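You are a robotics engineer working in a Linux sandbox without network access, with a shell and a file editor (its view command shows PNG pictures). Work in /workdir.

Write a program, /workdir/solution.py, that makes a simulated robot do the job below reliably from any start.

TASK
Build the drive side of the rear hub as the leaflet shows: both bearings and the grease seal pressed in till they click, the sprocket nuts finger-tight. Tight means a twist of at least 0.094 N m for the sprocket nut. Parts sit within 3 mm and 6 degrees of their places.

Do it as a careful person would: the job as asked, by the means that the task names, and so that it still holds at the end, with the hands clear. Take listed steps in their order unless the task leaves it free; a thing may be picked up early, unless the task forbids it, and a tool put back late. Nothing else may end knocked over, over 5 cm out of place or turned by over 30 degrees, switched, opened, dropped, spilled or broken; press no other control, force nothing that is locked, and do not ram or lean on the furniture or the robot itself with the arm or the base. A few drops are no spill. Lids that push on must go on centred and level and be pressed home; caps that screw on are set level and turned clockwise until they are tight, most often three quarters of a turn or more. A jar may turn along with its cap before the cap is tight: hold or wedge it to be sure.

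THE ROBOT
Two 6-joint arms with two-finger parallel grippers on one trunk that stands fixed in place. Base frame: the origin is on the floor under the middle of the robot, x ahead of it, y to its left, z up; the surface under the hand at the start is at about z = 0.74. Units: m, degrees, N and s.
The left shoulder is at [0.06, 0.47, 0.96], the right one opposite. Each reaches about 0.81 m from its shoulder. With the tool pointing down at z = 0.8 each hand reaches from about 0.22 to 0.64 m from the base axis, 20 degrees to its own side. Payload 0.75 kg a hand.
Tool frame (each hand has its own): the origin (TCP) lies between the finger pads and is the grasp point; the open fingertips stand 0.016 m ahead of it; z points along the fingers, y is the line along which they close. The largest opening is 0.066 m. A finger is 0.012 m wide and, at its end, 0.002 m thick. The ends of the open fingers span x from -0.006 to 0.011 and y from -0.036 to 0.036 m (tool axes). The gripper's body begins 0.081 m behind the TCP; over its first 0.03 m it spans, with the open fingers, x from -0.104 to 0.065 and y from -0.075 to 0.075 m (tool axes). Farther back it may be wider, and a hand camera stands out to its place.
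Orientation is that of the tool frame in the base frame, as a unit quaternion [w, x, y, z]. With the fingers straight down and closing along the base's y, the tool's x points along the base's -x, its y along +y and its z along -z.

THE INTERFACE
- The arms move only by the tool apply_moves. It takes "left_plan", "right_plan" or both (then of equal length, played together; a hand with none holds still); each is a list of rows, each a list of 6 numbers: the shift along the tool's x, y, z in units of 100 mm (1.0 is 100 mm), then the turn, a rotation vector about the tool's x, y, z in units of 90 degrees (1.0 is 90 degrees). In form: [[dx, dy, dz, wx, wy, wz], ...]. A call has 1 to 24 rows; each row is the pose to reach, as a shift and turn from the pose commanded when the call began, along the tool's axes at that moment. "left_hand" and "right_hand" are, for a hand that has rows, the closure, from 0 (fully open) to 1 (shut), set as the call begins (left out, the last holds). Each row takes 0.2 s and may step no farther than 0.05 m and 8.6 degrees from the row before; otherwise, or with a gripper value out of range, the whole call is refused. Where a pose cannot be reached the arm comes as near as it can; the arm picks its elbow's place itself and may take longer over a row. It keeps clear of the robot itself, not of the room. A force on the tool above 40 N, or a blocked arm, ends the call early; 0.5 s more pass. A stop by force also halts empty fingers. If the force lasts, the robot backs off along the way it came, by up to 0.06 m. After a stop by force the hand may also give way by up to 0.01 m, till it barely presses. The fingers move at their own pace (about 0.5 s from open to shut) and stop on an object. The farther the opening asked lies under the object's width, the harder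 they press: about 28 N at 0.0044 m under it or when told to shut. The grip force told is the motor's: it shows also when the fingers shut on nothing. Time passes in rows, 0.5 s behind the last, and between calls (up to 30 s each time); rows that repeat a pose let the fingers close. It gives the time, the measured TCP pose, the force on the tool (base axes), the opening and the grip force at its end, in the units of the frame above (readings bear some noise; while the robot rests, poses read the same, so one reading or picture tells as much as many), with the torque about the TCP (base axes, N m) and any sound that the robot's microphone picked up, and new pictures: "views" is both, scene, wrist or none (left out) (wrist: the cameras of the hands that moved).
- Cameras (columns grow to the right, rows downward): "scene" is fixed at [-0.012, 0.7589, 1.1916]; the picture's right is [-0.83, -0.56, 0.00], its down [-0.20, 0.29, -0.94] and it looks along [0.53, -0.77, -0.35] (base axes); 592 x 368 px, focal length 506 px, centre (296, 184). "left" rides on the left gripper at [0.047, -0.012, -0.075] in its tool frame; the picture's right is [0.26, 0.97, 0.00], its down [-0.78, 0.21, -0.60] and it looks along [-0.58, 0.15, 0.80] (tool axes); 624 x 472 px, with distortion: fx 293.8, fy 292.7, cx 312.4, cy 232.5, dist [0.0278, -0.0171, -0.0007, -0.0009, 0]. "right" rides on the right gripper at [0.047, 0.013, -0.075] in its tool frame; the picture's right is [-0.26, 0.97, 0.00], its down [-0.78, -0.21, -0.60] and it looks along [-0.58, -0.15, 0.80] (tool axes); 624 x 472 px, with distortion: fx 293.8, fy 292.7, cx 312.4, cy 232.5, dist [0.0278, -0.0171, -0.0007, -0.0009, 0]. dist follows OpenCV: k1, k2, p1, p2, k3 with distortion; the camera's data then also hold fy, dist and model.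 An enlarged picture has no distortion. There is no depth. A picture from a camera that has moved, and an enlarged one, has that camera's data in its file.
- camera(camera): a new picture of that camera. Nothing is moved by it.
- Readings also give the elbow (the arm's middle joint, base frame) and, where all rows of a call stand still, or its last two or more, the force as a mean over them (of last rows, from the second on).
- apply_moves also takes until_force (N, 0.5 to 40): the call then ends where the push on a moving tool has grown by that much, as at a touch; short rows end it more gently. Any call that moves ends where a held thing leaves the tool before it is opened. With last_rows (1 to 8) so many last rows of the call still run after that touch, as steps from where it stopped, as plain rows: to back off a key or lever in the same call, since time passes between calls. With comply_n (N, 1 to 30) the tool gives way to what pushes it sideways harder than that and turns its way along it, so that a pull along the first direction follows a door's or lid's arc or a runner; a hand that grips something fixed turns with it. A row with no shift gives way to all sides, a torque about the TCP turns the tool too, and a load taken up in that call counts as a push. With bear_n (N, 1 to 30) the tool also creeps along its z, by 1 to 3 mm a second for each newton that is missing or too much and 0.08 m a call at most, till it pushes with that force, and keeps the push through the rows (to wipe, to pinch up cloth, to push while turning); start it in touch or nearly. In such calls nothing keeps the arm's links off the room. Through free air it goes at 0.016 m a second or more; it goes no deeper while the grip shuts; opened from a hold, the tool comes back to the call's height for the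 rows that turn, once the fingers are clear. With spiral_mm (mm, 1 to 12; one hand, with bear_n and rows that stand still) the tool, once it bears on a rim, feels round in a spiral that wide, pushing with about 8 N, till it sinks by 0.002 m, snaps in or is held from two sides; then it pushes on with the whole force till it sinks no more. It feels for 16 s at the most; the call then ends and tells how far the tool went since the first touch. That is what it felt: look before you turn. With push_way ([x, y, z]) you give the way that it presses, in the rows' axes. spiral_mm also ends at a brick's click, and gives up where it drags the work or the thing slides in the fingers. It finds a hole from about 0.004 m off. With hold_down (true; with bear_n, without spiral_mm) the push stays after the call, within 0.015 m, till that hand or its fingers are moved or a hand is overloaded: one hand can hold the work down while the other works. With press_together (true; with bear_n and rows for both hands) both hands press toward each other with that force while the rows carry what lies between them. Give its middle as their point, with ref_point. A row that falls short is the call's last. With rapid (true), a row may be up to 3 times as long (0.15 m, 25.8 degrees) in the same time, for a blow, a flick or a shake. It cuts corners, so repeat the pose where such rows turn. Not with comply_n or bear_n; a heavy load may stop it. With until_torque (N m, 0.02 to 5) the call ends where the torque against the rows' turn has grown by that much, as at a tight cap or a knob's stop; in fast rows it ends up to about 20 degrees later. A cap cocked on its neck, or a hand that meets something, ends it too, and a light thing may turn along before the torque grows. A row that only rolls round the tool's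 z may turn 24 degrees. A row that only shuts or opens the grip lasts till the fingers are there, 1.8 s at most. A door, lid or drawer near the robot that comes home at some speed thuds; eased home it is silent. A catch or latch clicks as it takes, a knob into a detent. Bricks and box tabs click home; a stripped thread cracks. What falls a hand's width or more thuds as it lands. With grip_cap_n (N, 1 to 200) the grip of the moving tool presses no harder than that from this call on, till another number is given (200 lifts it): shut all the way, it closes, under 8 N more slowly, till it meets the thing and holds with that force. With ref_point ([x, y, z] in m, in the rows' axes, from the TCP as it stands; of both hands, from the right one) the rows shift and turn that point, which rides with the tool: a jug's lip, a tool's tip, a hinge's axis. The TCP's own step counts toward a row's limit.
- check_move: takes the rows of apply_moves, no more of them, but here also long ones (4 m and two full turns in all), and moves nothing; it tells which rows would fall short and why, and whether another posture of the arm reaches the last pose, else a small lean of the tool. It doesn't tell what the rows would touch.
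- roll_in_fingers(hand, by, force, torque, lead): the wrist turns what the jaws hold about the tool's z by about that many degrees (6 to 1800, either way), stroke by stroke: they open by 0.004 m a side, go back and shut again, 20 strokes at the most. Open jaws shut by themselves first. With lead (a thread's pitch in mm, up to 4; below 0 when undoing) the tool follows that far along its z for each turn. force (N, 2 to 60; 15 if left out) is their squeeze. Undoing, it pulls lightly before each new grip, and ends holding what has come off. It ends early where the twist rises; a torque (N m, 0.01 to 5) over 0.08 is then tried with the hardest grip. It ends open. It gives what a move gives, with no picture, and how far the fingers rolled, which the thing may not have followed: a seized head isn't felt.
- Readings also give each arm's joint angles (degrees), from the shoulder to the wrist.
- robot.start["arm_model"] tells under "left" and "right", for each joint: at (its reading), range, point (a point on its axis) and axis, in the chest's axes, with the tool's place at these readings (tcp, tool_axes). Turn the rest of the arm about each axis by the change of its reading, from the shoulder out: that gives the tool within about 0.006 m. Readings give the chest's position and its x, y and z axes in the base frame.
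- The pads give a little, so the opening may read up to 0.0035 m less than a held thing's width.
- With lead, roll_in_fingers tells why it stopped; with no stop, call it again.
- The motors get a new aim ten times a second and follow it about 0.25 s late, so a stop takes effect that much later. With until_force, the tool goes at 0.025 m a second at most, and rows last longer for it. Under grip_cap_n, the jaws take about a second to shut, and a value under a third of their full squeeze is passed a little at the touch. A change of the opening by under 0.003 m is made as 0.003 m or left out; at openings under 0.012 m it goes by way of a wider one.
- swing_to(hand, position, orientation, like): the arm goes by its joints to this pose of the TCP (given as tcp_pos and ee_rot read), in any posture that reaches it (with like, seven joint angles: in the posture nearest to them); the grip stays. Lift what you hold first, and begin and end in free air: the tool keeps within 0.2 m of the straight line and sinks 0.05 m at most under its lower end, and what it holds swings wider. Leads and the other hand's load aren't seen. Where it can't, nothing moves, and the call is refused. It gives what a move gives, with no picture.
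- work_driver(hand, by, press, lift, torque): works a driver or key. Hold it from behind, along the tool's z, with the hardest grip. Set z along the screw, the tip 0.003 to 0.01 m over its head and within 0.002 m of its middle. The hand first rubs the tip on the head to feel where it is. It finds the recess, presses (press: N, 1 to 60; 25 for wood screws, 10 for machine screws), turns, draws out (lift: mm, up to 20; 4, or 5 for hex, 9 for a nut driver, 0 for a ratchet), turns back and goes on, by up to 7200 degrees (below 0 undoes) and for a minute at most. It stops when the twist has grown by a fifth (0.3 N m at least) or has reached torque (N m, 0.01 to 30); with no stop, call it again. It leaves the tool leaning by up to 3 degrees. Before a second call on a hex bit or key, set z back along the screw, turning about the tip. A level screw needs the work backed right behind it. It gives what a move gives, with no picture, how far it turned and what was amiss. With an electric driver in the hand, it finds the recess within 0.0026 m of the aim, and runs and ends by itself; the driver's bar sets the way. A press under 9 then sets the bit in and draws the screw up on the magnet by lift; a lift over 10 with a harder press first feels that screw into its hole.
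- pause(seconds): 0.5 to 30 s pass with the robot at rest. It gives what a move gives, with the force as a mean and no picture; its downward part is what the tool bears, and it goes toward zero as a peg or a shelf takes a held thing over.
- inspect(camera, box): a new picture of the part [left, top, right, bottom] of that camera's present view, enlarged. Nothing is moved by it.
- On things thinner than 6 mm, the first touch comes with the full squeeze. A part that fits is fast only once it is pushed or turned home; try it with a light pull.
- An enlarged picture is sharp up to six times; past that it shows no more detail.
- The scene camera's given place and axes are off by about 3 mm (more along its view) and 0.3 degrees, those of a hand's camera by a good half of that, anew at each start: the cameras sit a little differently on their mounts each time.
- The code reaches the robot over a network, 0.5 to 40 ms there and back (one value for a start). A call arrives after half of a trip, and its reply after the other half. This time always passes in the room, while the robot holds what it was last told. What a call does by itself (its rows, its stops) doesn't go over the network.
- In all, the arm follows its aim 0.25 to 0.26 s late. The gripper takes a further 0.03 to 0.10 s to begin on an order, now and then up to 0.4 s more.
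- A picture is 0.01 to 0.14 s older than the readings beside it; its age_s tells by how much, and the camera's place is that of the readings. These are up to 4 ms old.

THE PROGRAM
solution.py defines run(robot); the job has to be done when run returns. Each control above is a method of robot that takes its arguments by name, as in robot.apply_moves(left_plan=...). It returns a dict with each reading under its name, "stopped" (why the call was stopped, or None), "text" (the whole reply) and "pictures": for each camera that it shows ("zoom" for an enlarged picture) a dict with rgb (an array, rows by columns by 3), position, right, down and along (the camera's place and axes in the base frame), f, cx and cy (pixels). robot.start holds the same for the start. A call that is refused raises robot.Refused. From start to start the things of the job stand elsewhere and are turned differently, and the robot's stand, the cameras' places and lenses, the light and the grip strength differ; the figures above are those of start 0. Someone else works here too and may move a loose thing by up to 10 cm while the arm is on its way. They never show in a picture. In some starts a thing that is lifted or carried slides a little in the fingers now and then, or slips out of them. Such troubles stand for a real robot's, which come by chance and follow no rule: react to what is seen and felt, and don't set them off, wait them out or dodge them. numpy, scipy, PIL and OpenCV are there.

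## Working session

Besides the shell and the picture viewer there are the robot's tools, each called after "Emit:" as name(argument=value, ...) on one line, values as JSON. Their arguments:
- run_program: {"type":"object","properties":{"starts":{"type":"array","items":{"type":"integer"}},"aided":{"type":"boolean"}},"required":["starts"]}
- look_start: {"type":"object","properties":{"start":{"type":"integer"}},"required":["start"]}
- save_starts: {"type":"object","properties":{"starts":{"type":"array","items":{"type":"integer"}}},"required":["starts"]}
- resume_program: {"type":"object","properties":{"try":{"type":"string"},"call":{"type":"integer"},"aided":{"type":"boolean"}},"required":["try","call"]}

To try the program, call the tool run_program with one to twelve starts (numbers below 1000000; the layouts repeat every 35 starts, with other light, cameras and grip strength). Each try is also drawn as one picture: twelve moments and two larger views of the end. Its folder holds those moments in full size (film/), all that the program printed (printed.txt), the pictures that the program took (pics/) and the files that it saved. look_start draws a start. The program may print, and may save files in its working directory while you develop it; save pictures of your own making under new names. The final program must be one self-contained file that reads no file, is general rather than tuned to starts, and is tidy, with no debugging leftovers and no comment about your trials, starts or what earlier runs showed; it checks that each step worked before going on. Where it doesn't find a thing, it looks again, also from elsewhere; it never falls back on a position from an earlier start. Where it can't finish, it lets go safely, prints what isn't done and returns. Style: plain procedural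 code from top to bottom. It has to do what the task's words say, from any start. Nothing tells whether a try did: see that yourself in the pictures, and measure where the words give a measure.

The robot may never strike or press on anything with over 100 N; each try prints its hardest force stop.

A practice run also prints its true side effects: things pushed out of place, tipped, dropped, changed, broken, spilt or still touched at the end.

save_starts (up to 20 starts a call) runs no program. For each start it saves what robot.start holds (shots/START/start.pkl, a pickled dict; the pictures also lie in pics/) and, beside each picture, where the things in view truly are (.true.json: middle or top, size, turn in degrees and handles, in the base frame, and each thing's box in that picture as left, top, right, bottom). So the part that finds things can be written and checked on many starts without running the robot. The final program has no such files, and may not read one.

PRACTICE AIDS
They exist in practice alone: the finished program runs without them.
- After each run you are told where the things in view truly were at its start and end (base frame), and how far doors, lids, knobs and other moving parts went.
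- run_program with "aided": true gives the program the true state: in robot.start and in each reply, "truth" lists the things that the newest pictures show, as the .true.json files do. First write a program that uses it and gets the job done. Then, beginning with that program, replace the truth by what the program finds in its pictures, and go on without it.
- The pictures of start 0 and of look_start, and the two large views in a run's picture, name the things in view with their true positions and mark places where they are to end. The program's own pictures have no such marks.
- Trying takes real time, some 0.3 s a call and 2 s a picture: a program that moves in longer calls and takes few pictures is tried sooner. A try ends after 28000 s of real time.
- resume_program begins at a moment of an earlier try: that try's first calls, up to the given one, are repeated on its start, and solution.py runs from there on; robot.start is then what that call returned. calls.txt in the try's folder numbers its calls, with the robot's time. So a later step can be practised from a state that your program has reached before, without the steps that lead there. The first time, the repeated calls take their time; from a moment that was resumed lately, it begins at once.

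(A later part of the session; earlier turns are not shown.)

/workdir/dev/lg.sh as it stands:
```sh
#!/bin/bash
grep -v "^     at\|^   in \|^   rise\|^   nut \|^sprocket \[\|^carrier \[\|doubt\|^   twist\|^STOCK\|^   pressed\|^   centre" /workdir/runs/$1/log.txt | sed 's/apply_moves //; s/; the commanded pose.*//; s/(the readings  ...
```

```bash
cd /workdir/runs; L=../dev/lg.sh; for s in 37 38 41 46 40 48 54; do echo "-- $s"; $L 069_start$s 110 | grep "DROP\|DONE\|^FAILED\|LEFT\|refound \[\]" | sed 's/ at \[[^]]*\]//; s/\.0//g; s/ !! [0-9]* (\(.\)[a-z]* hand): LEFT/L/; s/ refound \[\] call [0-9]*/ none/' | tr '\n' ';' | cut -c1-1100; echo; done; for s in 52 42; do echo "-- $s"; $L 069_start$s 90 | grep -v "seen\|refound" | tr '\n' ';' | sed 's/ t [0-9]* -> / > /g; s/ cost [0-9. ]*//g' | cut -c1-1500; echo; done
```

```text
-- 37
DONE sleeve call 156;L; DROP carrier 191 32/44 truth [([4, -145, 20], 0, 162)];DONE carrier call 321; DROP carrier bearing 340 28/41 truth [([509, -1265, -3], 180, -19)];FAILED carrier bearing call 515; DROP seal 536 5/32 truth [([-56, -323, 17], 50, -56)];DONE seal call 644;L; DROP collar 664 16/22 truth [([157, 244, 3], 90, 134)];DONE collar call 854; DROP sprocket 871 2/7 truth [([-115, -239, 11], 7, -92)];L;DONE sprocket call 1133; DROP nut 1153 7/14 truth [([15, 203, 5], 0, -138), ([-120, 32, 5], 0, -91), (;DONE nut call 1360;

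-- 38
DONE sleeve call 143; DROP nut 158 20/38 truth [([-187, -77, 5], 0, -16), ([-57, -168, 12], 0, 149; DROP carrier 205 14/44 truth [([-13, -166, 21], 2, 174)];DONE carrier call 282; DROP carrier bearing 298 34/46 truth [([80, -95, 12], 21, 58)]; none;FAILED carrier bearing call 492; DROP seal 514 8/12 truth [([-18, -115, 4], 180, 171)];FAILED seal call 2376;

-- 41
DONE sleeve call 153; DROP carrier 168 10/11 truth [([-1, 3, 90], 2, 90)];DONE carrier call 279; DROP carrier bearing 294 12/16 truth [([42, -144, 6], 180, 160)];DONE carrier bearing call 522; DROP seal 541 8/38 truth [([-142, -160, 4], 0, -140)];DONE seal call 602; DROP collar 620 10/12 truth [([-17, 50, 102], 91, 32)];DONE collar call 630; DROP sprocket 647 12/15 truth [([-7, -62, 85], 62, -82)];L;L;L;L;DONE sprocket call 1269; DROP nut 1285 3/9 truth [([-126, 121, 5], 0, 151), ([-168, -81, 5], 0, 3)];DONE nut call 1484;

-- 46
DONE sleeve call 155; DROP carrier 173 10/12 truth [([14, -31, 116], 37, -90)]; none;DONE carrier call 382; DROP carrier bearing 399 2/15 truth [([126, -303, 4], 23, -143)];DONE carrier bearing call 473; DROP seal 492 6/20 truth [([-29, -300, 13], 31, 96)]; none;FAILED seal call 684; DROP collar 701 29/45 truth [([-36, 186, 12], 90, -156)];DONE collar call 916; DROP sprocket 934 16/18 truth [([-6, -11, 111], 0, -6)];DONE sprocket call 1037; DROP nut 1053 1/10 truth [([-132, 242, 5], 0, -56), ([-171, 97, 5], 0, 96), ;DONE nut call 1250;

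-- 40
 DROP tube 141 37/49 truth [([40, -5, 70], 90, -173)];FAILED tube call 390; DROP hub bearing 405 9/13 truth [([57, 139, 6], 180, -47)];DONE hub bearing call 552; DROP rubber 570 34/36 truth [([-1, 41, 89], 65, 91), ([-110, -119, 10], 0, 91); none; DROP rubber 682 6/44 truth [([-1, 41, 89], 65, 91), ([-99, -120, 10], 0, 76.;DONE rubber call 830;

-- 48
 DROP tube 149 8/18 truth [([-51, 124, 23], 0, -97)];DONE tube call 229; DROP hub bearing 247 10/16 truth [([78, 146, 15], 33, 90)]; none;FAILED hub bearing call 461; DROP rubber 476 5/10 truth [([-204, 160, 7], 16, 141), ([72, 199, 10], 0, -2); DROP rubber 512 28/39 truth [([-204, 160, 7], 16, 141), ([-44, 137, 16], 42, 17;DONE rubber call 647; DROP O-ring 666 13/20 truth [([26, 115, 12], 24, -26)];DONE O-ring call 986;

-- 54
 DROP tube 148 15/50 truth [([105, 111, 10], 90, -142)];DONE tube call 249; DROP hub bearing 294 10/18 truth [([-122, 62, 6], 0, -58)];DONE hub bearing call 440; DROP rubber 459 2/12 truth [([59, 246, 10], 0, 91), ([5, 171, 10], 0, 175), ([; DROP rubber 519 26/43 truth [([59, 246, 10], 0, 91), ([5, 172, 10], 0, 175), ;DONE rubber call 591; DROP O-ring 610 2/14 truth [([72, 290, 14], 28, -91)]; none;FAILED O-ring call 950; DROP sleeve 970 12/24 truth [([-13, 207, 7], 0, 131)];DONE sleeve call 1014; none; none;FAILED rubber call 2292;

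-- 52
== sleeve left [-99 155 0] > [0 0 86] t 0;DONE sleeve call 172;== carrier right [45 -185 0] > [34 -226 0] t 0;== carrier right [35 -225 0] > [0 0 69] t 0;DONE carrier call 234;== sprocket right [-106 -270 10] > [-0 1 91] t 0;DONE sprocket call 268;== nut left [-176 40 0] > [-50 1 105] t 0; !! 283 heard: thud; DROP nut 286 5/9 at [-120 19 144] truth [([91.0, 177.0, 5.0], 0, -32.0), ([46.0, 151.0, 5; NOT HOME;== nut left [-120 18 0] > [-50 1 105] t 0; DROP nut 321 28/46 at [-83 3 145] truth [([91.0, 177.0, 5.0], 0, -32.0), ([46.0, 151.0, 5; NOT HOME;== nut left [46 151 0] > [-50 1 105] t 0;== screw left [-50 2] 348 60 tilt 27 bank 0 toe 3.0;DONE nut call 533;== nut left [-176 -121 0] > [20 47 105] t 0;== screw left [19 47] 356 60 tilt 33 bank 0 toe 3.0; !! 663 (left hand): LEFT;== screw left [29 42] 356 60 tilt 36 bank 0 toe 3.0; !! 859 left hand out of reach, approached as far as the arm can: row 1 (row 1: the arm ca; !! 860 (left hand): FORCE 40 N ;DONE nut call 877;

-- 42
== sleeve left [-152 36 0] > [0 0 86] t 0;DONE sleeve call 146;== carrier bearing right [-81 -154 0] > [-161 -151 0] t 0;== carrier right [45 -185 0] > [-26 -156 0] t 0; !! 185 (right hand): FORCE 40 N ; !! 187 (right hand): FORCE 40 N ; !! 189 (right hand): FORCE 40 N ; !! 191 (right hand): FORCE 40 N ; !! 200 (right hand): FORCE 40 N ;== carrier right [32 -192 0] > [-26 -156 0] t 0; !! 225 (right hand): FORCE 40 N ; !! 228 (right hand): FORCE 40 N ;== carrier right [17 -203 0] > [-26 -156 0] t 0;== carrier left [-23 -155 0] > [0 0 69] t 0;DONE carrier call 313;== carrier bearing left [-159 -152 0] > [-161 49 0] t 0;== nut left [-124 -97 0] > [-142 -32 0] t 0; DROP nut 348 3/4 at [-135 -50 32] truth [([-135.0, -49.0, 5.0], 0, -127.0), ([-184.0, 225;== sprocket right [-108 -270 10] > [-177 -147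 0] t 0; !! 371 (right hand): LEFT; PICK FAILED 0.0 True;== sprocket right [-105 -261 10] > [-177 -147 0] t 0;== sprocket left [-175 -144 0] > [1 0 91] t 0;DONE sprocket call 478;== nut left [-179 -8 0] > [-50 0 105] t 0; !! 493 heard: thud; DROP nut 496 10/21 at [-125 -9 143] truth [([-135.0, -49.0, 5.0], 0, -127.0), ([-48.0, 26; NOT HOME;== nut left [-135 -50 0] > [-50 1 105] t 0;== screw left [-50 0] 308 60 tilt 18 bank 0 toe 3.0; !! 632 (left hand): LEFT; !! 649 (left hand): FORCE 46 N ; !! 655 (left hand): FORCE 48 N ;== screw left [-49 11] 48 60 tilt 18 bank 0 toe 3.0;== screw left [-48 12] 356 60 tilt 6 bank 0 toe 3.0;== screw left [-48 12] 112 60 tilt 0 bank 0 toe 3.0; !! 676 (l
```

```bash
cd /workdir; ls; wc -l src/*.py; cat dev/sol_full.py; cat dev/seq.py
```

```text
__pycache__
build.py
dev
head.txt
pics
runs
shots
solution.py
src
src_068
start0
tools_view.py
   101 src/10_geometry.py
   192 src/20_shapes.py
    42 src/30_hand_shape.py
   189 src/40_vision.py
    83 src/45_parts.py
    80 src/50_arm.py
   292 src/60_motion.py
   168 src/70_looking.py
   312 src/72_finding.py
   255 src/75_planning.py
   418 src/80_handling.py
   141 src/85_nuts.py
   205 src/90_job.py
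  2478 total
import sys; sys.path.insert(0,'/workdir/dev')
from seq import *
def run(robot): full(robot)
from tp import *
from dv import goals_for
import xl
def begin(robot,path,truthrun=None,n=None):
    restore(Counting(robot,0),path); cell.robot.n=n or cell.calls; trace(); prepare_grips(); LOG.settles=LOG.grips=False
    if truthrun:
        T,cell.H=pickle.load(open(f'/workdir/runs/{truthrun}/truth.pkl','rb')); cell.things=things_from_truth(T,cell.H)
    if not any(t.kind=='hub' for t in cell.things): cell.hub=SimpleNamespace(kind='hub',pose=ORIGIN,placed=True); cell.things.append(cell.hub)
def peek(arm,kind,r=.07):
    LOG.n+=1; save_view(dv.look(arm,UP*.09,r),f'f{LOG.n:03d}'); print(f'  f{LOG.n:03d} now',truth_now(kind,cell.H))
def steps(a,b):
    for k in range(a,b):
        s=SEATS[k]; t0=time.time(); ok=dv.fit_part(s)
        print('DONE' if ok else 'FAILED',s.kind,[t for t in truth_now(s.kind,cell.H) if abs(t[0][0])<60 and abs(t[0][1])<60],f'{time.time()-t0:.0f}s'); checkpoint(f's{k}')
        if not ok: return False
    return True
def scene_zoom(point,name,half=50):
    v=view_of(cell.robot.start['pictures']['scene']) if 'scene' in cell.robot.start.get('pictures',{}) else getattr(LOG,'scene',None) or view_of(cell.robot.camera(camera='scene')['pictures']['scene'])
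    LOG.scene=v; u=pixels_of(v,point+cell.H); w,h=half,half*368/592
    Image.fromarray(np.asarray(cell.robot.inspect(camera='scene',box=[round(u[0]-w),round(u[1]-h),round(u[0]+w),round(u[1]+h)])['pictures']['zoom']['rgb'])).save(name+'.png')
def side_view(arm,point,name,r=.03):
    save_view(dv.look(arm,point,r),name)
def watch_grips(kind,r=.035):
    g0=dv.grip
    def grip(arm,gap,*a):
        def pk(tag):
            c=carry(tool_of(arm),TIP); LOG.n+=1; save_view(dv.look(arm,c,r),f'g{LOG.n:03d}'); scene_zoom(c,f'h{LOG.n:03d}')
            print(tag,LOG.n,r1(arm.gap),truth_now(kind,cell.H),r1(c))
        if gap==0: pk('open')
        g0(arm,gap,*a)
        if gap==0: pk('shut')
    dv.grip=grip
def watch(robot):
    """wrap the job's steps with reports and checkpoints"""
    fp,ts,fa=dv.fit_part,dv.take_stock,dv.find_again; T0=time.time(); cell.k=getattr(cell,'k',0)
    def clock(): return f"sim {cell.robot.last.get('time_s',0):.0f} real {time.time()-T0:.0f} call {cell.robot.n}"
    def fit_part(s):
        ok=fp(s); print('DONE' if ok else 'FAILED',s.kind,clock(),flush=True); cell.k+=1; cell.calls=cell.robot.n; save_cell(f's{cell.k-1}'); return ok
    def take_stock():
        ok=ts(); print('STOCK',ok,'missing',missing(),clock())
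        print(' | '.join(f'{t.kind} {np.round(middle_of(t.kind,t.pose)/MM).astype(int).tolist()} t{angle_between(t.pose[:3,2],UP)/DEG:.0f} {t.share:.2f}' for t in cell.things[1:]),flush=True)
        cell.calls=cell.robot.n; save_cell('stock'); return ok
    def find_again(t):
        old=list(cell.things); fa(t)
        print('   refound',[f'{x.kind} {r1(middle_of(x.kind,x.pose))} t{angle_between(x.pose[:3,2],UP)/DEG:.0f} {x.share:.2f}' for x in cell.things if not any(x is o for o in old)],clock(),flush=True)
    dv.fit_part,dv.take_stock,dv.find_again=fit_part,take_stock,find_again
import contextlib,resource,traceback
@contextlib.contextmanager
def quiet():
    t0=time.time()
    with open('log.txt','w',buffering=1) as f, contextlib.redirect_stdout(f):
        try: yield
        except Exception: traceback.print_exc(file=f)
    L=open('log.txt').read().splitlines()
    print(f"real {time.time()-t0:.0f} cpu {time.process_time():.0f} mem {resource.getrusage(resource.RUSAGE_SELF).ru_maxrss//1024} done {sum(l.startswith('DONE') for l in L)} |",L[-1][:150] if L else '')
def full(robot,seats=None):
  with quiet():
    r=Counting(robot); trace(); LOG.settles=LOG.grips=False; LOG.callers={'see_resting','see_held','register','see_placed','see_nut'}; watch(r)
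    if seats is not None: dv.SEATS=seats
    dv.run(r)
def resume(robot,path,a,b):
  with quiet():
    begin(robot,path); cell.failures=getattr(cell,'failures',[]); LOG.callers={'see_resting','see_held','register','see_placed','see_nut'}; cell.k=a; watch(cell.robot)
    for s in SEATS[a:b]:
        if not dv.fit_part(s): break
```

```bash
cd /workdir; cat src/90_job.py src/80_handling.py
```

```text
# ---------------------------------------------------------------- the job, as the leaflet shows it

def seat_of(kind, base, height, over, entry, drop, twist=7.0, proud=2.5, press=None, loose=0.0, enters=True):
    """Heights are in mm over the tray: of the part's foot at its place, of what it passes over on its way there, and
    of the entry at which it starts to fit closely. It is let go up to `drop` above its place, and already at the entry
    if it is centred within `loose`; some parts can't enter at all while they are held."""
    return SimpleNamespace(kind=kind, base=base, height=height * MM, over=over * MM, entry=entry * MM, drop=drop * MM,
                           twist=twist * DEG, proud=proud * MM, press=press, loose=loose * MM, enters=enters)


CARRIER_HEIGHT = 68.8
SEATS = ([seat_of("tube", "hub", 26.5, 129, 129, 36, proud=6),
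          seat_of("hub bearing", "hub", 74, 129, 129, 14, proud=3, press=27 * MM)]
         + [seat_of("rubber", "hub", 61, 84, 84, 16, twist=2)] * 4
         + [seat_of("O-ring", "hub", 80, 129, 88, 8, twist=0, proud=0.4, loose=1.2),
            seat_of("sleeve", "hub", 86, 129, 129, 4),
            seat_of("carrier", "hub", CARRIER_HEIGHT, 129, 81, 2, twist=2),
            seat_of("carrier bearing", "carrier", 88.5, 129, 107.5, 21, proud=3, press=24 * MM),
            seat_of("seal", "carrier", 100.5, 129, 107.5, 9, proud=3, press=32 * MM, loose=0.6, enters=False),
            seat_of("collar", "hub", 100.5, 129, 129, 8),
            seat_of("sprocket", "carrier", 90.4, 129, 110.5, 22, loose=0.6, enters=False)]
         + [seat_of("nut", "carrier", 96.4 + THREAD / MM, 108.8, 108.8, 2)] * 4)


def base_of(seat):
    return next(thing for thing in cell.things if thing.kind == seat.base and thing.placed)


def places_for(seat):
    """The free places for a part, in the frame of its base."""
    base = base_of(seat)
    height = seat.height - (CARRIER_HEIGHT * MM if seat.base == "carrier" else 0.0)
    radius = {"rubber": 44 * MM, "nut": 50 * MM}.get(seat.kind, 0.0)
    count = 4 if radius else 2 if seat.kind == "sprocket" else 1
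    places = [pose_of(radius * heading(k * 90 * DEG) + UP * height, spin(2, k * 90 * DEG)) for k in range(count)]
    if seat.kind == "nut":
        places = [place @ pose_of(rotation=spin(2, yaw * DEG)) for place in places for yaw in range(0, 60, 15)]
    taken = [thing.pose[:2, 3] for thing in cell.things if thing.placed and thing.kind == seat.kind]
    return [place for place in places if all(np.hypot(*((base.pose @ place)[:2, 3] - at)) > 15 * MM for at in taken)]


def goals_for(thing, seat):
    """The sites at which a part may be let go. A rubber may go in outer side up, which brings its pocket in reach."""
    base, goals = base_of(seat), []
    for place in places_for(seat):
        for roll, rise in ((0, 0), (8, 15), (15, 19), (22, 23), (29, 28), (35, 31)) if seat.kind == "rubber" else ((0, 0),):
            edge = np.array([14 * MM, 0, 0])
            pose = base.pose @ place @ pose_of(edge + UP * rise * MM, spin(1, -roll * DEG)) @ pose_of(-edge)
            climb = seat.over + 20 * MM - pose[2, 3]
            goals.append(site_of(thing, pose, 6 * MM if roll else seat.drop, roll / 8, place, climb))
    return goals


def way_for(thing, seat, by_tray):
    """The moves that bring a part to its seat, if need be by way of the tray, and their cost. A rubber that has
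    fallen over is first set on its edge, from where it drops back."""
    goals, falls = goals_for(thing, seat), falls_of(thing) if by_tray else ()
    if thing.kind == "rubber" and len(falls) > 1:
        goals, falls = tray_sites(thing, falls[-2] - 38), falls[-1:]
    relays = [site for fall in falls for site in tray_sites(thing, fall)]
    return cheapest_way(thing, site_of(thing, thing.pose), goals, relays)


def loose_parts(seat):
    return [thing for thing in cell.things if thing.kind == seat.kind and not thing.placed]


def room_maker(thing, seat, limit):
    """A small part that lies where a large one could be regripped at a cost under a limit, and the move that takes it
    elsewhere; or None."""
    known = cell.things
    small = [other for other in known if not other.placed and other.kind not in (*CIRCLES, "driver")]

    def gap(other, site):
        return np.hypot(*(middle_of(other.kind, other.pose) - site.pose[:3, 3])[:2]) - (
            KINDS[thing.kind].radius + KINDS[other.kind].reach)

    cell.things = [other for other in known if not any(other is each for each in small)]
    relays = tray_sites(thing, 0)
    for site in relays:
        site.cost += sum(gap(other, site) < 8 * MM for other in small)
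    moves, cost = cheapest_way(thing, site_of(thing, thing.pose), goals_for(thing, seat), relays)
    cell.things = known
    if cost >= limit or len(moves) < 2:
        return None
    for other in sorted(small, key=lambda each: gap(each, moves[0][3])):
        if gap(other, moves[0][3]) < 20 * MM:
            cell.things = known + [SimpleNamespace(kind=thing.kind, pose=moves[0][3].pose, placed=False)]
            sites = tray_sites(other, falls_of(other)[-1])
            cell.things = known
            sites = [site for site in sites if gap(SimpleNamespace(kind=other.kind, pose=site.pose), moves[0][3]) > 25 * MM]
            away = cheapest_way(other, site_of(other, other.pose), sites, [])[0] if sites else []
            if away:
                return other, away[0]
    return None


def next_move(seat):
    """The loose part to take for a seat and the move to make with it, which is None if no grip will do."""
    for by_tray in (False, True):
        ways = [(*way_for(thing, seat, by_tray), thing) for thing in loose_parts(seat)]
        moves, cost, thing = min(ways, key=lambda way: way[1])
        if cost < REGRIP + 4:
            break
    maker = room_maker(thing, seat, cost - 4) if thing.kind in CIRCLES and cost > 20 else None
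    return maker or (thing, moves[0] if moves else None)


def move_part(thing, seat, move):
    """Make a move with a part. Returns its place if it was let go at its seat."""
    kind, base = KINDS[thing.kind], base_of(seat)
    side, number, here, there = move
    arm, before, after = cell.arms[side], here.cost[side, :, number].argmin(), there.cost[side, :, number].argmin()
    goal, grasp = there.pose @ kind.turns[after], kind.grips[number]
    print('==', thing.kind, arm.hand, np.round(thing.pose[:3, 3] / MM), 't', round(angle_between(thing.pose[:3, 2], UP) / DEG), '->', np.round(goal[:3, 3] / MM), 't', round(angle_between(there.pose[:3, 2], UP) / DEG), 'cost', round(here.cost[side, before, number], 1), round(there.cost[side, after, number], 1), 'tilt', round(angle_between((thing.pose @ kind.turns[before] @ grasp)[:3, 2], -UP) / DEG), round(angle_between((goal @ grasp)[:3, 2], -UP) / DEG), 'w', kind.widths[number] / MM, 'rise', round(there.rise[side, after, number] / MM))  #D
    thing.pose = thing.pose @ kind.turns[before]
    pick = thing.pose @ grasp
    if not pick_up(arm, thing, grasp, kind.widths[number]):
        print('   PICK FAILED', round(arm.gap / MM, 1), bool(arm.held))  #D
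        cell.failures.append(pick)
    elif there.place is None:
        put_on_tray(arm, goal @ grasp)
    elif set_down(arm, base, inverse(base.pose) @ goal, seat, there.rise[side, after, number] - 1.5 * MM):
        return there.place
    else:
        print('   SET DOWN FAILED', round(arm.gap / MM, 1))  #D
        cell.failures.append(goal @ grasp)
    return None


def free_part(thing, seat):
    """Deal with a part that no proper grip reaches. Returns its place if it lies at its seat; if not, it is taken
    anyhow, or drawn into the open where that can't be done or has failed."""
    for place in places_for(seat):
        off = middle_of(thing.kind, thing.pose) - middle_of(thing.kind, base_of(seat).pose @ place)
        if np.hypot(*off[:2]) < 6 * MM and look_down_on(arm_for(thing.pose[:3, 3]), thing.pose[:3, 3], 0.17):
            return place
    tried = sum(np.linalg.norm(failed[:3, 3] - middle_of(thing.kind, thing.pose)) < 40 * MM for failed in cell.failures)
    fetch = plan_fetch(thing)
    pull = plan_drag(thing) if fetch is None or tried % 2 else None
    print('== free', thing.kind, np.round(middle_of(thing.kind, thing.pose) / MM), fetch and (fetch[0].hand, fetch[3:]), pull and (pull[0].hand, np.round(pull[3], 1), np.round(joints_for(pull[0].true, pull[1]) / DEG)))  #D
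    if pull:
        cell.failures.append(pull[1])
        drag(thing, *pull)
    elif fetch:
        cell.failures.append(thing.pose @ fetch[2] @ pose_of((0, fetch[4], 0)))
        pick_up(*fetch, rough=True)
    return None


def fit_part(seat):
    """Bring a part to its seat and make it fast there. Tells whether that was seen to have worked."""
    base = base_of(seat)
    for _ in range(16):
        if not loose_parts(seat):
            search_again([seat.kind], [np.zeros(3)])
        if not loose_parts(seat):
            break
        thing, move = next_move(seat)
        place = move_part(thing, seat, move) if move else free_part(thing, seat)
        arm = next((arm for arm in cell.arms if not arm.parked), cell.arms[0])
        if arm.held:
            put_away(arm)
        if place is None:
            find_again(thing)
        elif push_home(arm, thing, base, place, seat):
            thing.placed, thing.pose = True, thing.pose if seat.kind == "carrier" else base.pose @ place
            return seat.kind != "nut" or any(screw_down(thing, base, place[:3, 3] - UP * THREAD) for _ in range(4))
        else:  #D
            print('   NOT HOME')  #D
    return False


def take_stock():
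    """Find the hub with both arms, learn their errors from it, and find the parts. Tells whether the hub showed."""
    for arm in cell.arms:
        park(arm)
    for arm in cell.arms:
        if not (find_hub(arm) and calibrate(arm) or find_hub(arm) and calibrate(arm)):
            return False
    search(CIRCLES, [np.array([-0.03, y, 0]) for y in (-0.23, 0.23)], 1)
    search(KINDS, PATCHES, 1)
    search_again(KINDS, [np.zeros(3)])
    return True


def run(robot):
    set_up(robot)
    prepare_grips()
    left = list(SEATS)
    try:
        if take_stock():
            while left and fit_part(left[0]):
                left.pop(0)
    except (robot.Refused, ValueError, IndexError, cv2.error) as trouble:
        print("Stopped by:", trouble)
        import traceback; traceback.print_exc(file=__import__('sys').stdout)  #D
    for arm in cell.arms:
        if arm.held:
            put_away(arm)
        if not arm.parked:
            park(arm)
    print("Not done: " + ", ".join(seat.kind for seat in left) if left else "The drive side of the hub is built.")


# ---------------------------------------------------------------- picking up and setting down

def hover_over(arm, tool, balls, heights):
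    """Joint readings for the lowest clear pose above a pose of the tool."""
    joints = np.array([within_reach(arm, shifted(tool, way_up(tool) * height)) for height in heights])
    room = room_for(arm, joints, balls, obstacles(arm.held), 8 * MM)
    return joints[room.argmax()]


def see_resting(arm, thing):
    """Measure from close by where a part lies. Tells whether it is still there."""
    kind, middle = KINDS[thing.kind], middle_of(thing.kind, thing.pose)
    view = look(arm, middle, kind.reach + 9 * MM)
    tilt = 1 if abs(thing.pose[2, 2]) > 0.99 else 3
    firm = firmness(np.array([3, 3, 2]) * MM, np.array([tilt, tilt, 5]) * DEG, pivot=middle - thing.pose[:3, 3])
    found = fit(view, kind.solids, thing.pose, firm, obstacles(thing), search=view.focal[0] * 0.04,
                reaches=(10, 6, 4, 3))
    if found.share > 0.5:
        sunk = UP * (middle - middle_of(thing.kind, found.pose))[2]
        thing.pose, arm.true.shoulder = shifted(found.pose, sunk), arm.true.shoulder + sunk
    return found.share > 0.5


def holds(arm):
    return arm.gap > max(arm.width - 9 * MM, 1.5 * MM)


def see_held(arm):
    """Measure how the part lies in the hand, in which it may have swung. Tells whether it is still there. The O-ring
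    rolls between the pads instead, and as easily back, so its roll is left out."""
    if not holds(arm):
        return False
    name, kind = arm.held.kind, KINDS[arm.held.kind]
    view = look(arm, middle_of(name, tool_of(arm) @ arm.grasp), kind.reach + (11 if name == "O-ring" else 5) * MM)
    pinch, best, squash = TIP - UP * 4 * MM, None, np.eye(4)
    axis, doubts, enough = ([0.6, 0, 0], [6, 5, 2], 0.88) if name == "O-ring" else ([0, 1, 0], [1.5, 5, 1.5], 0.72)
    if name == "seal":
        squash[:3, :3] -= (arm.width - arm.gap) / (2 * kind.radius) * np.outer(arm.grasp[1, :3], arm.grasp[1, :3])

    def swung(grasp, angle):
        return pose_of(pinch, turn(angle * np.array(axis))) @ pose_of(-pinch) @ grasp

    for swing in np.array([0, 10, -10, 22, -22, 36, -36]) * DEG:
        pose = view.tool @ swung(arm.grasp, swing)
        firm = firmness(np.array([2, 0.5, 2]) * MM, np.array(doubts) * DEG, view.tool[:3, :3],
                        carry(view.tool, pinch) - pose[:3, 3])
        found = fit(view, kind.solids, pose @ squash, firm, search=view.focal[0] * 0.035, reaches=(12, 7, 4, 3))
        best = found if best is None or found.share > best.share + 0.03 else best
        if best.share > enough:
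            break
    if best.share > 0.55:
        grasp = inverse(view.tool) @ best.pose @ np.linalg.inv(squash)
        arm.grasp = swung(grasp, step_between(grasp, arm.grasp)[3] / axis[0]) if axis[0] else grasp
    return best.share > 0.55


def way_in(arm, thing, tool, opening):
    """The line along which open jaws come down to a part: the steepest, unless a slanting one has more room."""
    ways = unit(way_up(tool) + np.outer([0, 0.5, -0.5, 1.2, -1.2], np.cross(way_up(tool), tool[:3, 1])))
    paths = np.array([[shifted(tool, way * distance * MM) for distance in (8, 12, 18, 24)] for way in ways])
    joints = joints_for(arm.true, paths)
    return ways[np.argmax([room_for(arm, path, hand_cloud(opening), obstacles(thing), 5 * MM).min()
                           - (joint_margin(path).min() < 0) for path in joints])]


def approach(arm, thing, grasp):
    """Bring the open hand over a pose in a part's frame and measure where the part is. Tells whether it is there."""
    take_turn(arm)
    goal = hover_over(arm, thing.pose @ grasp, hand_cloud(WIDEST), np.array([35, 50, 70, 90, 120]) * MM)
    return travel(arm, goal, **open_to(arm, WIDEST)) and see_resting(arm, thing)


def pick_up(arm, thing, grasp, width, aside=0.0, rough=False):
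    """Take a part and lift it. The hand may come down so far aside that one finger sweeps the part to its middle. In a
    rough grip the part may turn, and then be narrower."""
    offset, opening = pose_of((0, aside, 0)), width + SLACK + 2 * abs(aside)
    if not approach(arm, thing, grasp @ offset):
        return False
    tool, bumps = thing.pose @ grasp @ offset, cell.bumps
    way = way_in(arm, thing, tool, opening)
    grip(arm, opening)
< truncated lines 289-344 >
...y(place, KINDS[thing.kind].skin)[:, 2].min()])

    def spot():
        return carry(base.pose @ place, foot)

    def tool_for(rise, twist=0.0):
        at = spot() + UP * rise + lead
        return pose_of(at, spin(2, twist)) @ pose_of(-spot()) @ base.pose @ place @ inverse(arm.grasp)

    def off_now():
        return carry(tool_of(arm) @ arm.grasp, foot) - spot()

    def hover(rise, aside, along):
        settle(arm, tool_for(rise), carry(arm.grasp, foot), aside, along, 1.4 * aside / KINDS[thing.kind].radius)

    def work_down(rise, rows, force):
        rises = np.linspace(off_now()[2], rise, rows + 1)[1:]
        twists = seat.twist * np.sin(np.arange(1, rows + 1) * 60 * DEG)
        follow(arm, [within_reach(arm, tool_for(*row)) for row in zip(rises, twists)], free=False,
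               load=bearing_load(arm, carry(arm.grasp, foot), force))

    def fits_in_hand():
        """Whether the part, as it now lies in the hand, can still be brought to its seat."""
        joints = joints_for(arm.true, tool_for(entry if seat.loose else entry - 0.6 * depth))[None]
        return joint_margin(joints)[0] > -1 * DEG and room_for(arm, joints, hand_cloud(arm.gap), obstacles(thing))[0] > -3 * MM

    over, entry, lead = seat.over - spot()[2], seat.entry - spot()[2], np.zeros(3)
    depth = min(entry - release, 6 * MM)
    if not travel(arm, within_reach(arm, tool_for(over + 16 * MM))):
        return False
    hover(max(off_now()[2], over + 8 * MM), 1.5 * MM, 4 * MM)
    for attempt in range(8):
        register(arm, base, spot() + UP * entry)
        if not see_held(arm) or not fits_in_hand():
            break
        if off_now()[2] > entry + 20 * MM:
            hover(over + 6 * MM, 1 * MM, 3 * MM)
            slide(arm, tool_for(entry + 8 * MM), pace=5 * MM)
            register(arm, base, spot() + UP * entry)
        hover(entry + 2.3 * MM, 0.5 * MM, 1.3 * MM)
        slide(arm, tool_for(entry - 1.2 * MM), pace=1.5 * MM, free=False)
        landed = off_now()
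        lead = 0.7 * lead - 0.4 * landed * [1, 1, 0] if attempt % 2 else lead
        for force in (1.0, 2.5):
            if seat.enters and off_now()[2] > entry - 0.7 * depth:
                work_down(max(min(off_now()[2], entry) - 1 * MM, entry - depth), 12, force)
        see_held(arm)
        print('   in', np.round((landed - UP * entry) / MM, 1), np.round((off_now() - UP * entry) / MM, 1), round(depth / MM, 1))  #D
        entered = seat.enters and off_now()[2] < entry - 0.6 * depth
        if holds(arm) and (entered or np.hypot(*off_now()[:2]) < seat.loose * (1 + 0.1 * attempt)):
            lead = np.zeros(3)
            for force in (0.0, 2.0):
                if seat.enters and off_now()[2] > release + 3 * MM:
                    work_down(release + 1 * MM, 6 * math.ceil((off_now()[2] - release) / (14 * MM)), force)
            print('   rise', round(off_now()[2] / MM, 1), round(release / MM, 1))  #D
            let_go(arm, base.pose @ place)
            return True
        slide(arm, tool_for(entry + 6 * MM), pace=4 * MM, free=False)
    cell.mishaps.append(spot())
    slide(arm, shifted(tool_of(arm), UP * max(0.0, over + 15 * MM - off_now()[2])), pace=6 * MM, free=False)
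    if not holds(arm):
        let_go(arm, base.pose @ place)
    return arm.held is None


def on_ground(arm, tool):
    """A pose of the tool, lowered until the held part or the hand touches what is under it."""
    balls = moving_balls(arm)
    points = carry(tool, balls[:, :3])
    return shifted(tool, -UP * (points[:, 2] - balls[:, 3] - ground_under(points)).min())


def put_on_tray(arm, tool):
    """Set the held part down on the tray from about this pose of the tool, or if the arm can't get there, where it is."""
    if not travel(arm, within_reach(arm, shifted(on_ground(arm, tool), UP * 25 * MM))):
        tool = tool_of(arm)
    if holds(arm):
        see_held(arm)
        tool = on_ground(arm, tool)
        slide(arm, shifted(tool, UP * 8 * MM), pace=6 * MM)
        settle(arm, shifted(tool, UP * 6 * MM), aside=2 * MM, along=2 * MM)
        slide(arm, shifted(tool, -UP * 2 * MM), pace=2 * MM, free=False)
        follow(arm, [arm.joints], free=False)
    let_go(arm, tool_of(arm) @ arm.grasp, way_up(tool))


def put_away(arm):
    """Set the held part down on a free spot, tilted as it is now or as it was taken."""
    thing = arm.held
    if not holds(arm):
        cell.mishaps.append(carry(tool_of(arm), TIP))
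        return let_go(arm, thing.taken_at @ arm.grasp)
    spots, yaws = free_spots(thing, 8), spin(2, np.arange(0, 360, 20) * DEG)
    for held in (tool_of(arm), thing.taken_at):
        held = shifted(held, -middle_of(thing.kind, held @ arm.grasp))
        tools = np.array([shifted(on_ground(arm, pose_of(spot, yaw) @ held), UP * 6 * MM) for spot in spots for yaw in yaws])
        cost = posture_cost(arm, tools, arm.width)
        goal = first_clear(arm, joints_for(arm.true, tools)[cost < 9], cost[cost < 9], 4 * MM)
        if goal is not None:
            return put_on_tray(arm, tool_of(arm, goal))
    return put_on_tray(arm, thing.taken_at)


def plan_fetch(thing):
    """A rough grip, as pick_up takes it, on a part that none of its proper grips reaches; or None."""
    points, grips = carry(thing.pose, KINDS[thing.kind].skin), []
    frame = inverse(thing.pose) @ pose_of(np.r_[middle_of(thing.kind, thing.pose)[:2], points[:, 2].min()])
    toes = [toe for toe in (2, 6, 11, 15) if toe == 2 or toe * MM < 0.55 * np.ptp(points[:, 2])]
    for across in range(0, 360, 6):
        rough = pinches(np.ptp(points @ heading(across * DEG)) / MM, toes, (3,), across=across,
                        tilts=range(0, 55, 4), frame=frame)
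        grips += [(grasp, width, aside, cost + 50 * abs(aside)) for grasp, width, cost in rough
                  for aside in np.array([0, -10, 10, -20, 20]) * MM if width + SLACK + 2 * abs(aside) <= WIDEST]
    if not grips:
        return None
    grasps, widths, asides, tolls = map(np.array, zip(*grips))
    tools = thing.pose @ grasps
    tools[:, :3, 3] += tools[:, :3, 1] * asides[:, None]
    choice = easiest_of(thing, tools, widths + SLACK + 2 * np.abs(asides), tolls, 6000, 4 * MM)
    return choice and (choice[0], thing) + grips[choice[1]][:3]


def let_go(arm, pose, way=UP):
    arm.held.pose, arm.held = pose, None
    grip(arm, arm.width + SLACK)
    slide(arm, shifted(tool_of(arm), way * 45 * MM), pace=7 * MM)
    grip(arm, WIDEST)


def pointing_at(point, angles):
    """Tool poses, for rows of azimuth, tilt and roll, whose lowest corner is at a point; and those corners."""
    tools = np.tile(np.eye(4), (len(angles), 1, 1))
    tools[:, :3, :3] = spin(2, angles[:, 0]) @ spin(1, math.pi - angles[:, 1]) @ spin(2, angles[:, 2])
    toes = TOES[(tools[:, 2, :3] @ TOES.T).argmin(1)]
    tools[:, :3, 3] = point - np.einsum("nij,nj->ni", tools[:, :3, :3], toes)
    return tools, toes


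def plan_press(thing, spots, level, gap):
    """The best arm, tool pose and leading corner for pushing one of some spots down to a level, with the fingertips
    `gap` apart about it, and how far that is."""
    angles = np.array(list(itertools.product(range(0, 360, 10), range(9, 58, 3), (0, 180)))) * DEG
    for spot in spots:
        tools, toes = pointing_at(np.r_[spot[:2], level], angles)
        choice = easiest_of(thing, tools, gap, 4 * np.sin(angles[:, 1]) ** 2, 150)
        if choice:
            return choice[0], tools[choice[1]], toes[choice[1]], spot[2] - level
    return None


def press(base, plan, gap, forces):
    """Press as planned, harder and harder until something clicks. Returns the arm that did it."""
    arm, tool, toe, proud = plan
    point, clicks = carry(tool, toe), cell.clicks
    take_turn(arm)
    travel(arm, within_reach(arm, shifted(tool, UP * (proud + 40 * MM))), **open_to(arm, WIDEST))
    register(arm, base, point)
    grip(arm, gap)
    near = shifted(tool, UP * (proud + 6 * MM))
    slide(arm, shifted(near, UP * 10 * MM), pace=8 * MM)
    settle(arm, near, toe, aside=0.8 * MM, along=3 * MM)
    slide(arm, shifted(near, -UP * 7 * MM), pace=3 * MM, free=False)
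    for force in forces:
        for _ in range(6):
            height = carry(tool_of(arm), toe)[2]
            joints = within_reach(arm, shifted(tool, UP * max(height - point[2] - 0.5 * MM, -1 * MM)))
            went = follow(arm, [joints], free=False, load=bearing_load(arm, toe, force))
            if not went or not point[2] + 1 * MM < carry(tool_of(arm), toe)[2] < height - 1 * MM:
                break
        if cell.clicks > clicks or not went:
            break
    print('   pressed', force, np.round(miss_of(arm, tool, toe) / np.r_[[MM] * 3, [DEG] * 3], 1))  #D
    follow(arm, [arm.joints], free=False)
    slide(arm, shifted(tool, UP * (proud + 45 * MM)), pace=8 * MM)
    grip(arm, WIDEST)
    return arm


def roomiest_touch(thing, arm, point):
    """The cost, tool pose and leading corner of shut fingertips at a point, sought ever finer where there is room."""
    angles = np.array(list(itertools.product(range(0, 360, 12), range(18, 64, 9), range(0, 360, 30)))) * DEG
    for step in np.array([6, 3, 1.5, 0]) * DEG:
        tools, toes = pointing_at(point, angles)
        costs = posture_cost(arm, tools, 0.0) + np.where(can_spare(arm, tools, 3 * MM), 0, np.inf)
        fair = np.flatnonzero(np.isfinite(costs))
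        if not len(fair):
            return np.inf, None, None
        rooms = room_for(arm, joints_for(arm.true, tools[fair]), hand_cloud(0.0), obstacles(thing), 10 * MM, floor=False)
        costs[fair] += 10 - rooms / MM
        angles = (angles[np.argsort(costs)[:12], None] + step * (np.array(list(np.ndindex(3, 3, 3))) - 1)).reshape(-1, 3)
    best = costs[fair].argmin()
    return costs[fair[best]] if rooms[best] > 0 else np.inf, tools[fair[best]], toes[fair[best]]


def plan_drag(thing):
    """The arm, the pose and the leading corner of shut fingertips on top of a part, and the way that leads most into
    the open; or None."""
    points, ways = carry(thing.pose, KINDS[thing.kind].skin), spin(2, np.arange(0, 360, 20) * DEG)[:, :, 0]
    top = points[points[:, 2] > points[:, 2].max() - 2 * MM].mean(0) - UP * 1 * MM
    cost, tool, toe, arm = min(((*roomiest_touch(thing, arm, top), arm) for arm in cell.arms), key=lambda touch: touch[0])
    costs = []
    for way in ways if np.isfinite(cost) else ():
        shifts = np.outer([8, 16, 24], way) * MM
        tools, clouds = np.array([shifted(tool, shift) for shift in shifts]), points + shifts[:, None]
        rooms = room_for(arm, joints_for(arm.true, tools), hand_cloud(0.0), obstacles(thing), 30 * MM, floor=False)
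        free = np.minimum(clearance(clouds, np.zeros(len(points)), obstacles(thing), 3 * MM),
                          (clouds[..., 2] - floor_under(clouds)).min(1))
        costs.append(posture_cost(arm, tools[-1:], 0.0)[0] - 0.3 * rooms.mean() / MM + 10 * (free < -1.5 * MM).sum())
    return (arm, tool, toe, ways[np.argmin(costs)]) if np.isfinite(costs).any() else None


def drag(thing, arm, tool, toe, way):
    """Draw a part along under a fingertip."""
    grasp = inverse(thing.pose) @ tool
    if approach(arm, thing, grasp):
        tool = thing.pose @ grasp
        grip(arm, 0)
        slide(arm, shifted(tool, UP * 12 * MM), pace=8 * MM)
        settle(arm, shifted(tool, UP * 6 * MM), toe, aside=1 * MM, along=2 * MM)
        shifts = [UP * rise * MM for rise in (4, 2, 0, 0)] + [way * length * MM for length in range(3, 40, 3)]
        follow(arm, [within_reach(arm, shifted(tool, shift)) for shift in shifts], free=False,
               load=bearing_load(arm, toe, 2.5))
        slide(arm, shifted(tool_of(arm), UP * 45 * MM), pace=6 * MM)
        grip(arm, WIDEST)


def see_placed(arm, thing, base, place, seat):
    """Find a part at or over its place. Tells whether it was seen."""
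    kind, goal = KINDS[thing.kind], base.pose @ place
    register(arm, base, middle_of(thing.kind, goal))
    goal, screens = base.pose @ place, obstacles(thing)
    middle = middle_of(thing.kind, goal)

    def firm_for(pose):
        return firmness(2 * MM, np.array([5, 5, 3]) * DEG, pivot=middle_of(thing.kind, pose) - pose[:3, 3])

    view = look(arm, middle, kind.reach + 12 * MM)
    found = fit(view, kind.solids, goal, firm_for(goal), screens, view.focal[0] * 0.015, (7, 4, 3))
    if found.share < 0.75:
        highest = seat.entry + kind.height / 2 - middle[2]
        view = look(arm, middle + UP * highest / 2, kind.reach + highest / 2 + 8 * MM)
        leans = [np.zeros(3)] + [heading(k * 45 * DEG) * tilt * DEG for k in range(8) for tilt in (11, 24)]
        yaws = spin(2, np.arange(0, 60 if thing.kind == "nut" else 1, 15) * DEG)
        poses = [pose_of(middle + UP * rise, turn(lean) @ yaw) @ pose_of(-middle) @ goal
                 for rise in np.arange(0, highest + 3 * MM, 4 * MM) for lean in leans for yaw in yaws]
        found = max(found, best_fit(view, kind.solids, poses, firm_for, screens, view.focal[0] * 0.03),
                    key=lambda each: each.share)
    if found.share > 0.55:
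        thing.pose = found.pose
    print('   seen', thing.kind, round(found.share, 2), found.count, np.round(step_between(goal, found.pose) / np.r_[[MM] * 3, [DEG] * 3], 1))  #D
    return found.share > 0.55


def push_home(arm, thing, base, place, seat):
    """Look at a part that was let go, and push down what stands up until it lies in its place. A press fit must
    also have clicked since the part was taken."""
    kind = KINDS[thing.kind]
    for attempt in range(8):
        if not see_placed(arm, thing, base, place, seat) and not (
                look_down_on(arm, (base.pose @ place)[:3, 3], 0.17) and see_placed(arm, thing, base, place, seat)):
            find_again(thing)
            return False
        goal, middle = base.pose @ place, middle_of(thing.kind, thing.pose)
        spots, level = carry(thing.pose, kind.spots), goal[2, 3] + kind.spots[0, 2]
        aside, top = np.hypot(*(middle - middle_of(thing.kind, goal))[:2]), spots[:, 2].max()
        if top < level + max(seat.proud, 0.4 * attempt * MM) and aside < 2.5 * MM and (cell.clicks or not seat.press):
            return True
        if attempt == 7 or aside > 9 * MM:
            return False
        if seat.press and aside < 2.5 * MM and angle_between(thing.pose[:3, 2], UP) < (4 if attempt % 2 else 7) * DEG:
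            plan = plan_press(thing, [np.r_[goal[:2, 3], top]], level, seat.press)
            gap, forces = seat.press, range(8, 29, 4)
        else:
            highest = spots[np.argsort(-spots[:, 2])[:len(spots) // 2]]
            plans = (plan_press(thing, highest, max(level, top - depth * MM), 0.0) for depth in (30, 8, 4, 2))
            plan = next((plan for plan in plans if plan), None)
            gap, forces = 0.0, (4, 7 + 2 * attempt)
        if plan is None:
            return top < level + seat.proud + 1.5 * MM and aside < 2.5 * MM and not seat.press
        arm = press(base, plan, gap, forces)
```

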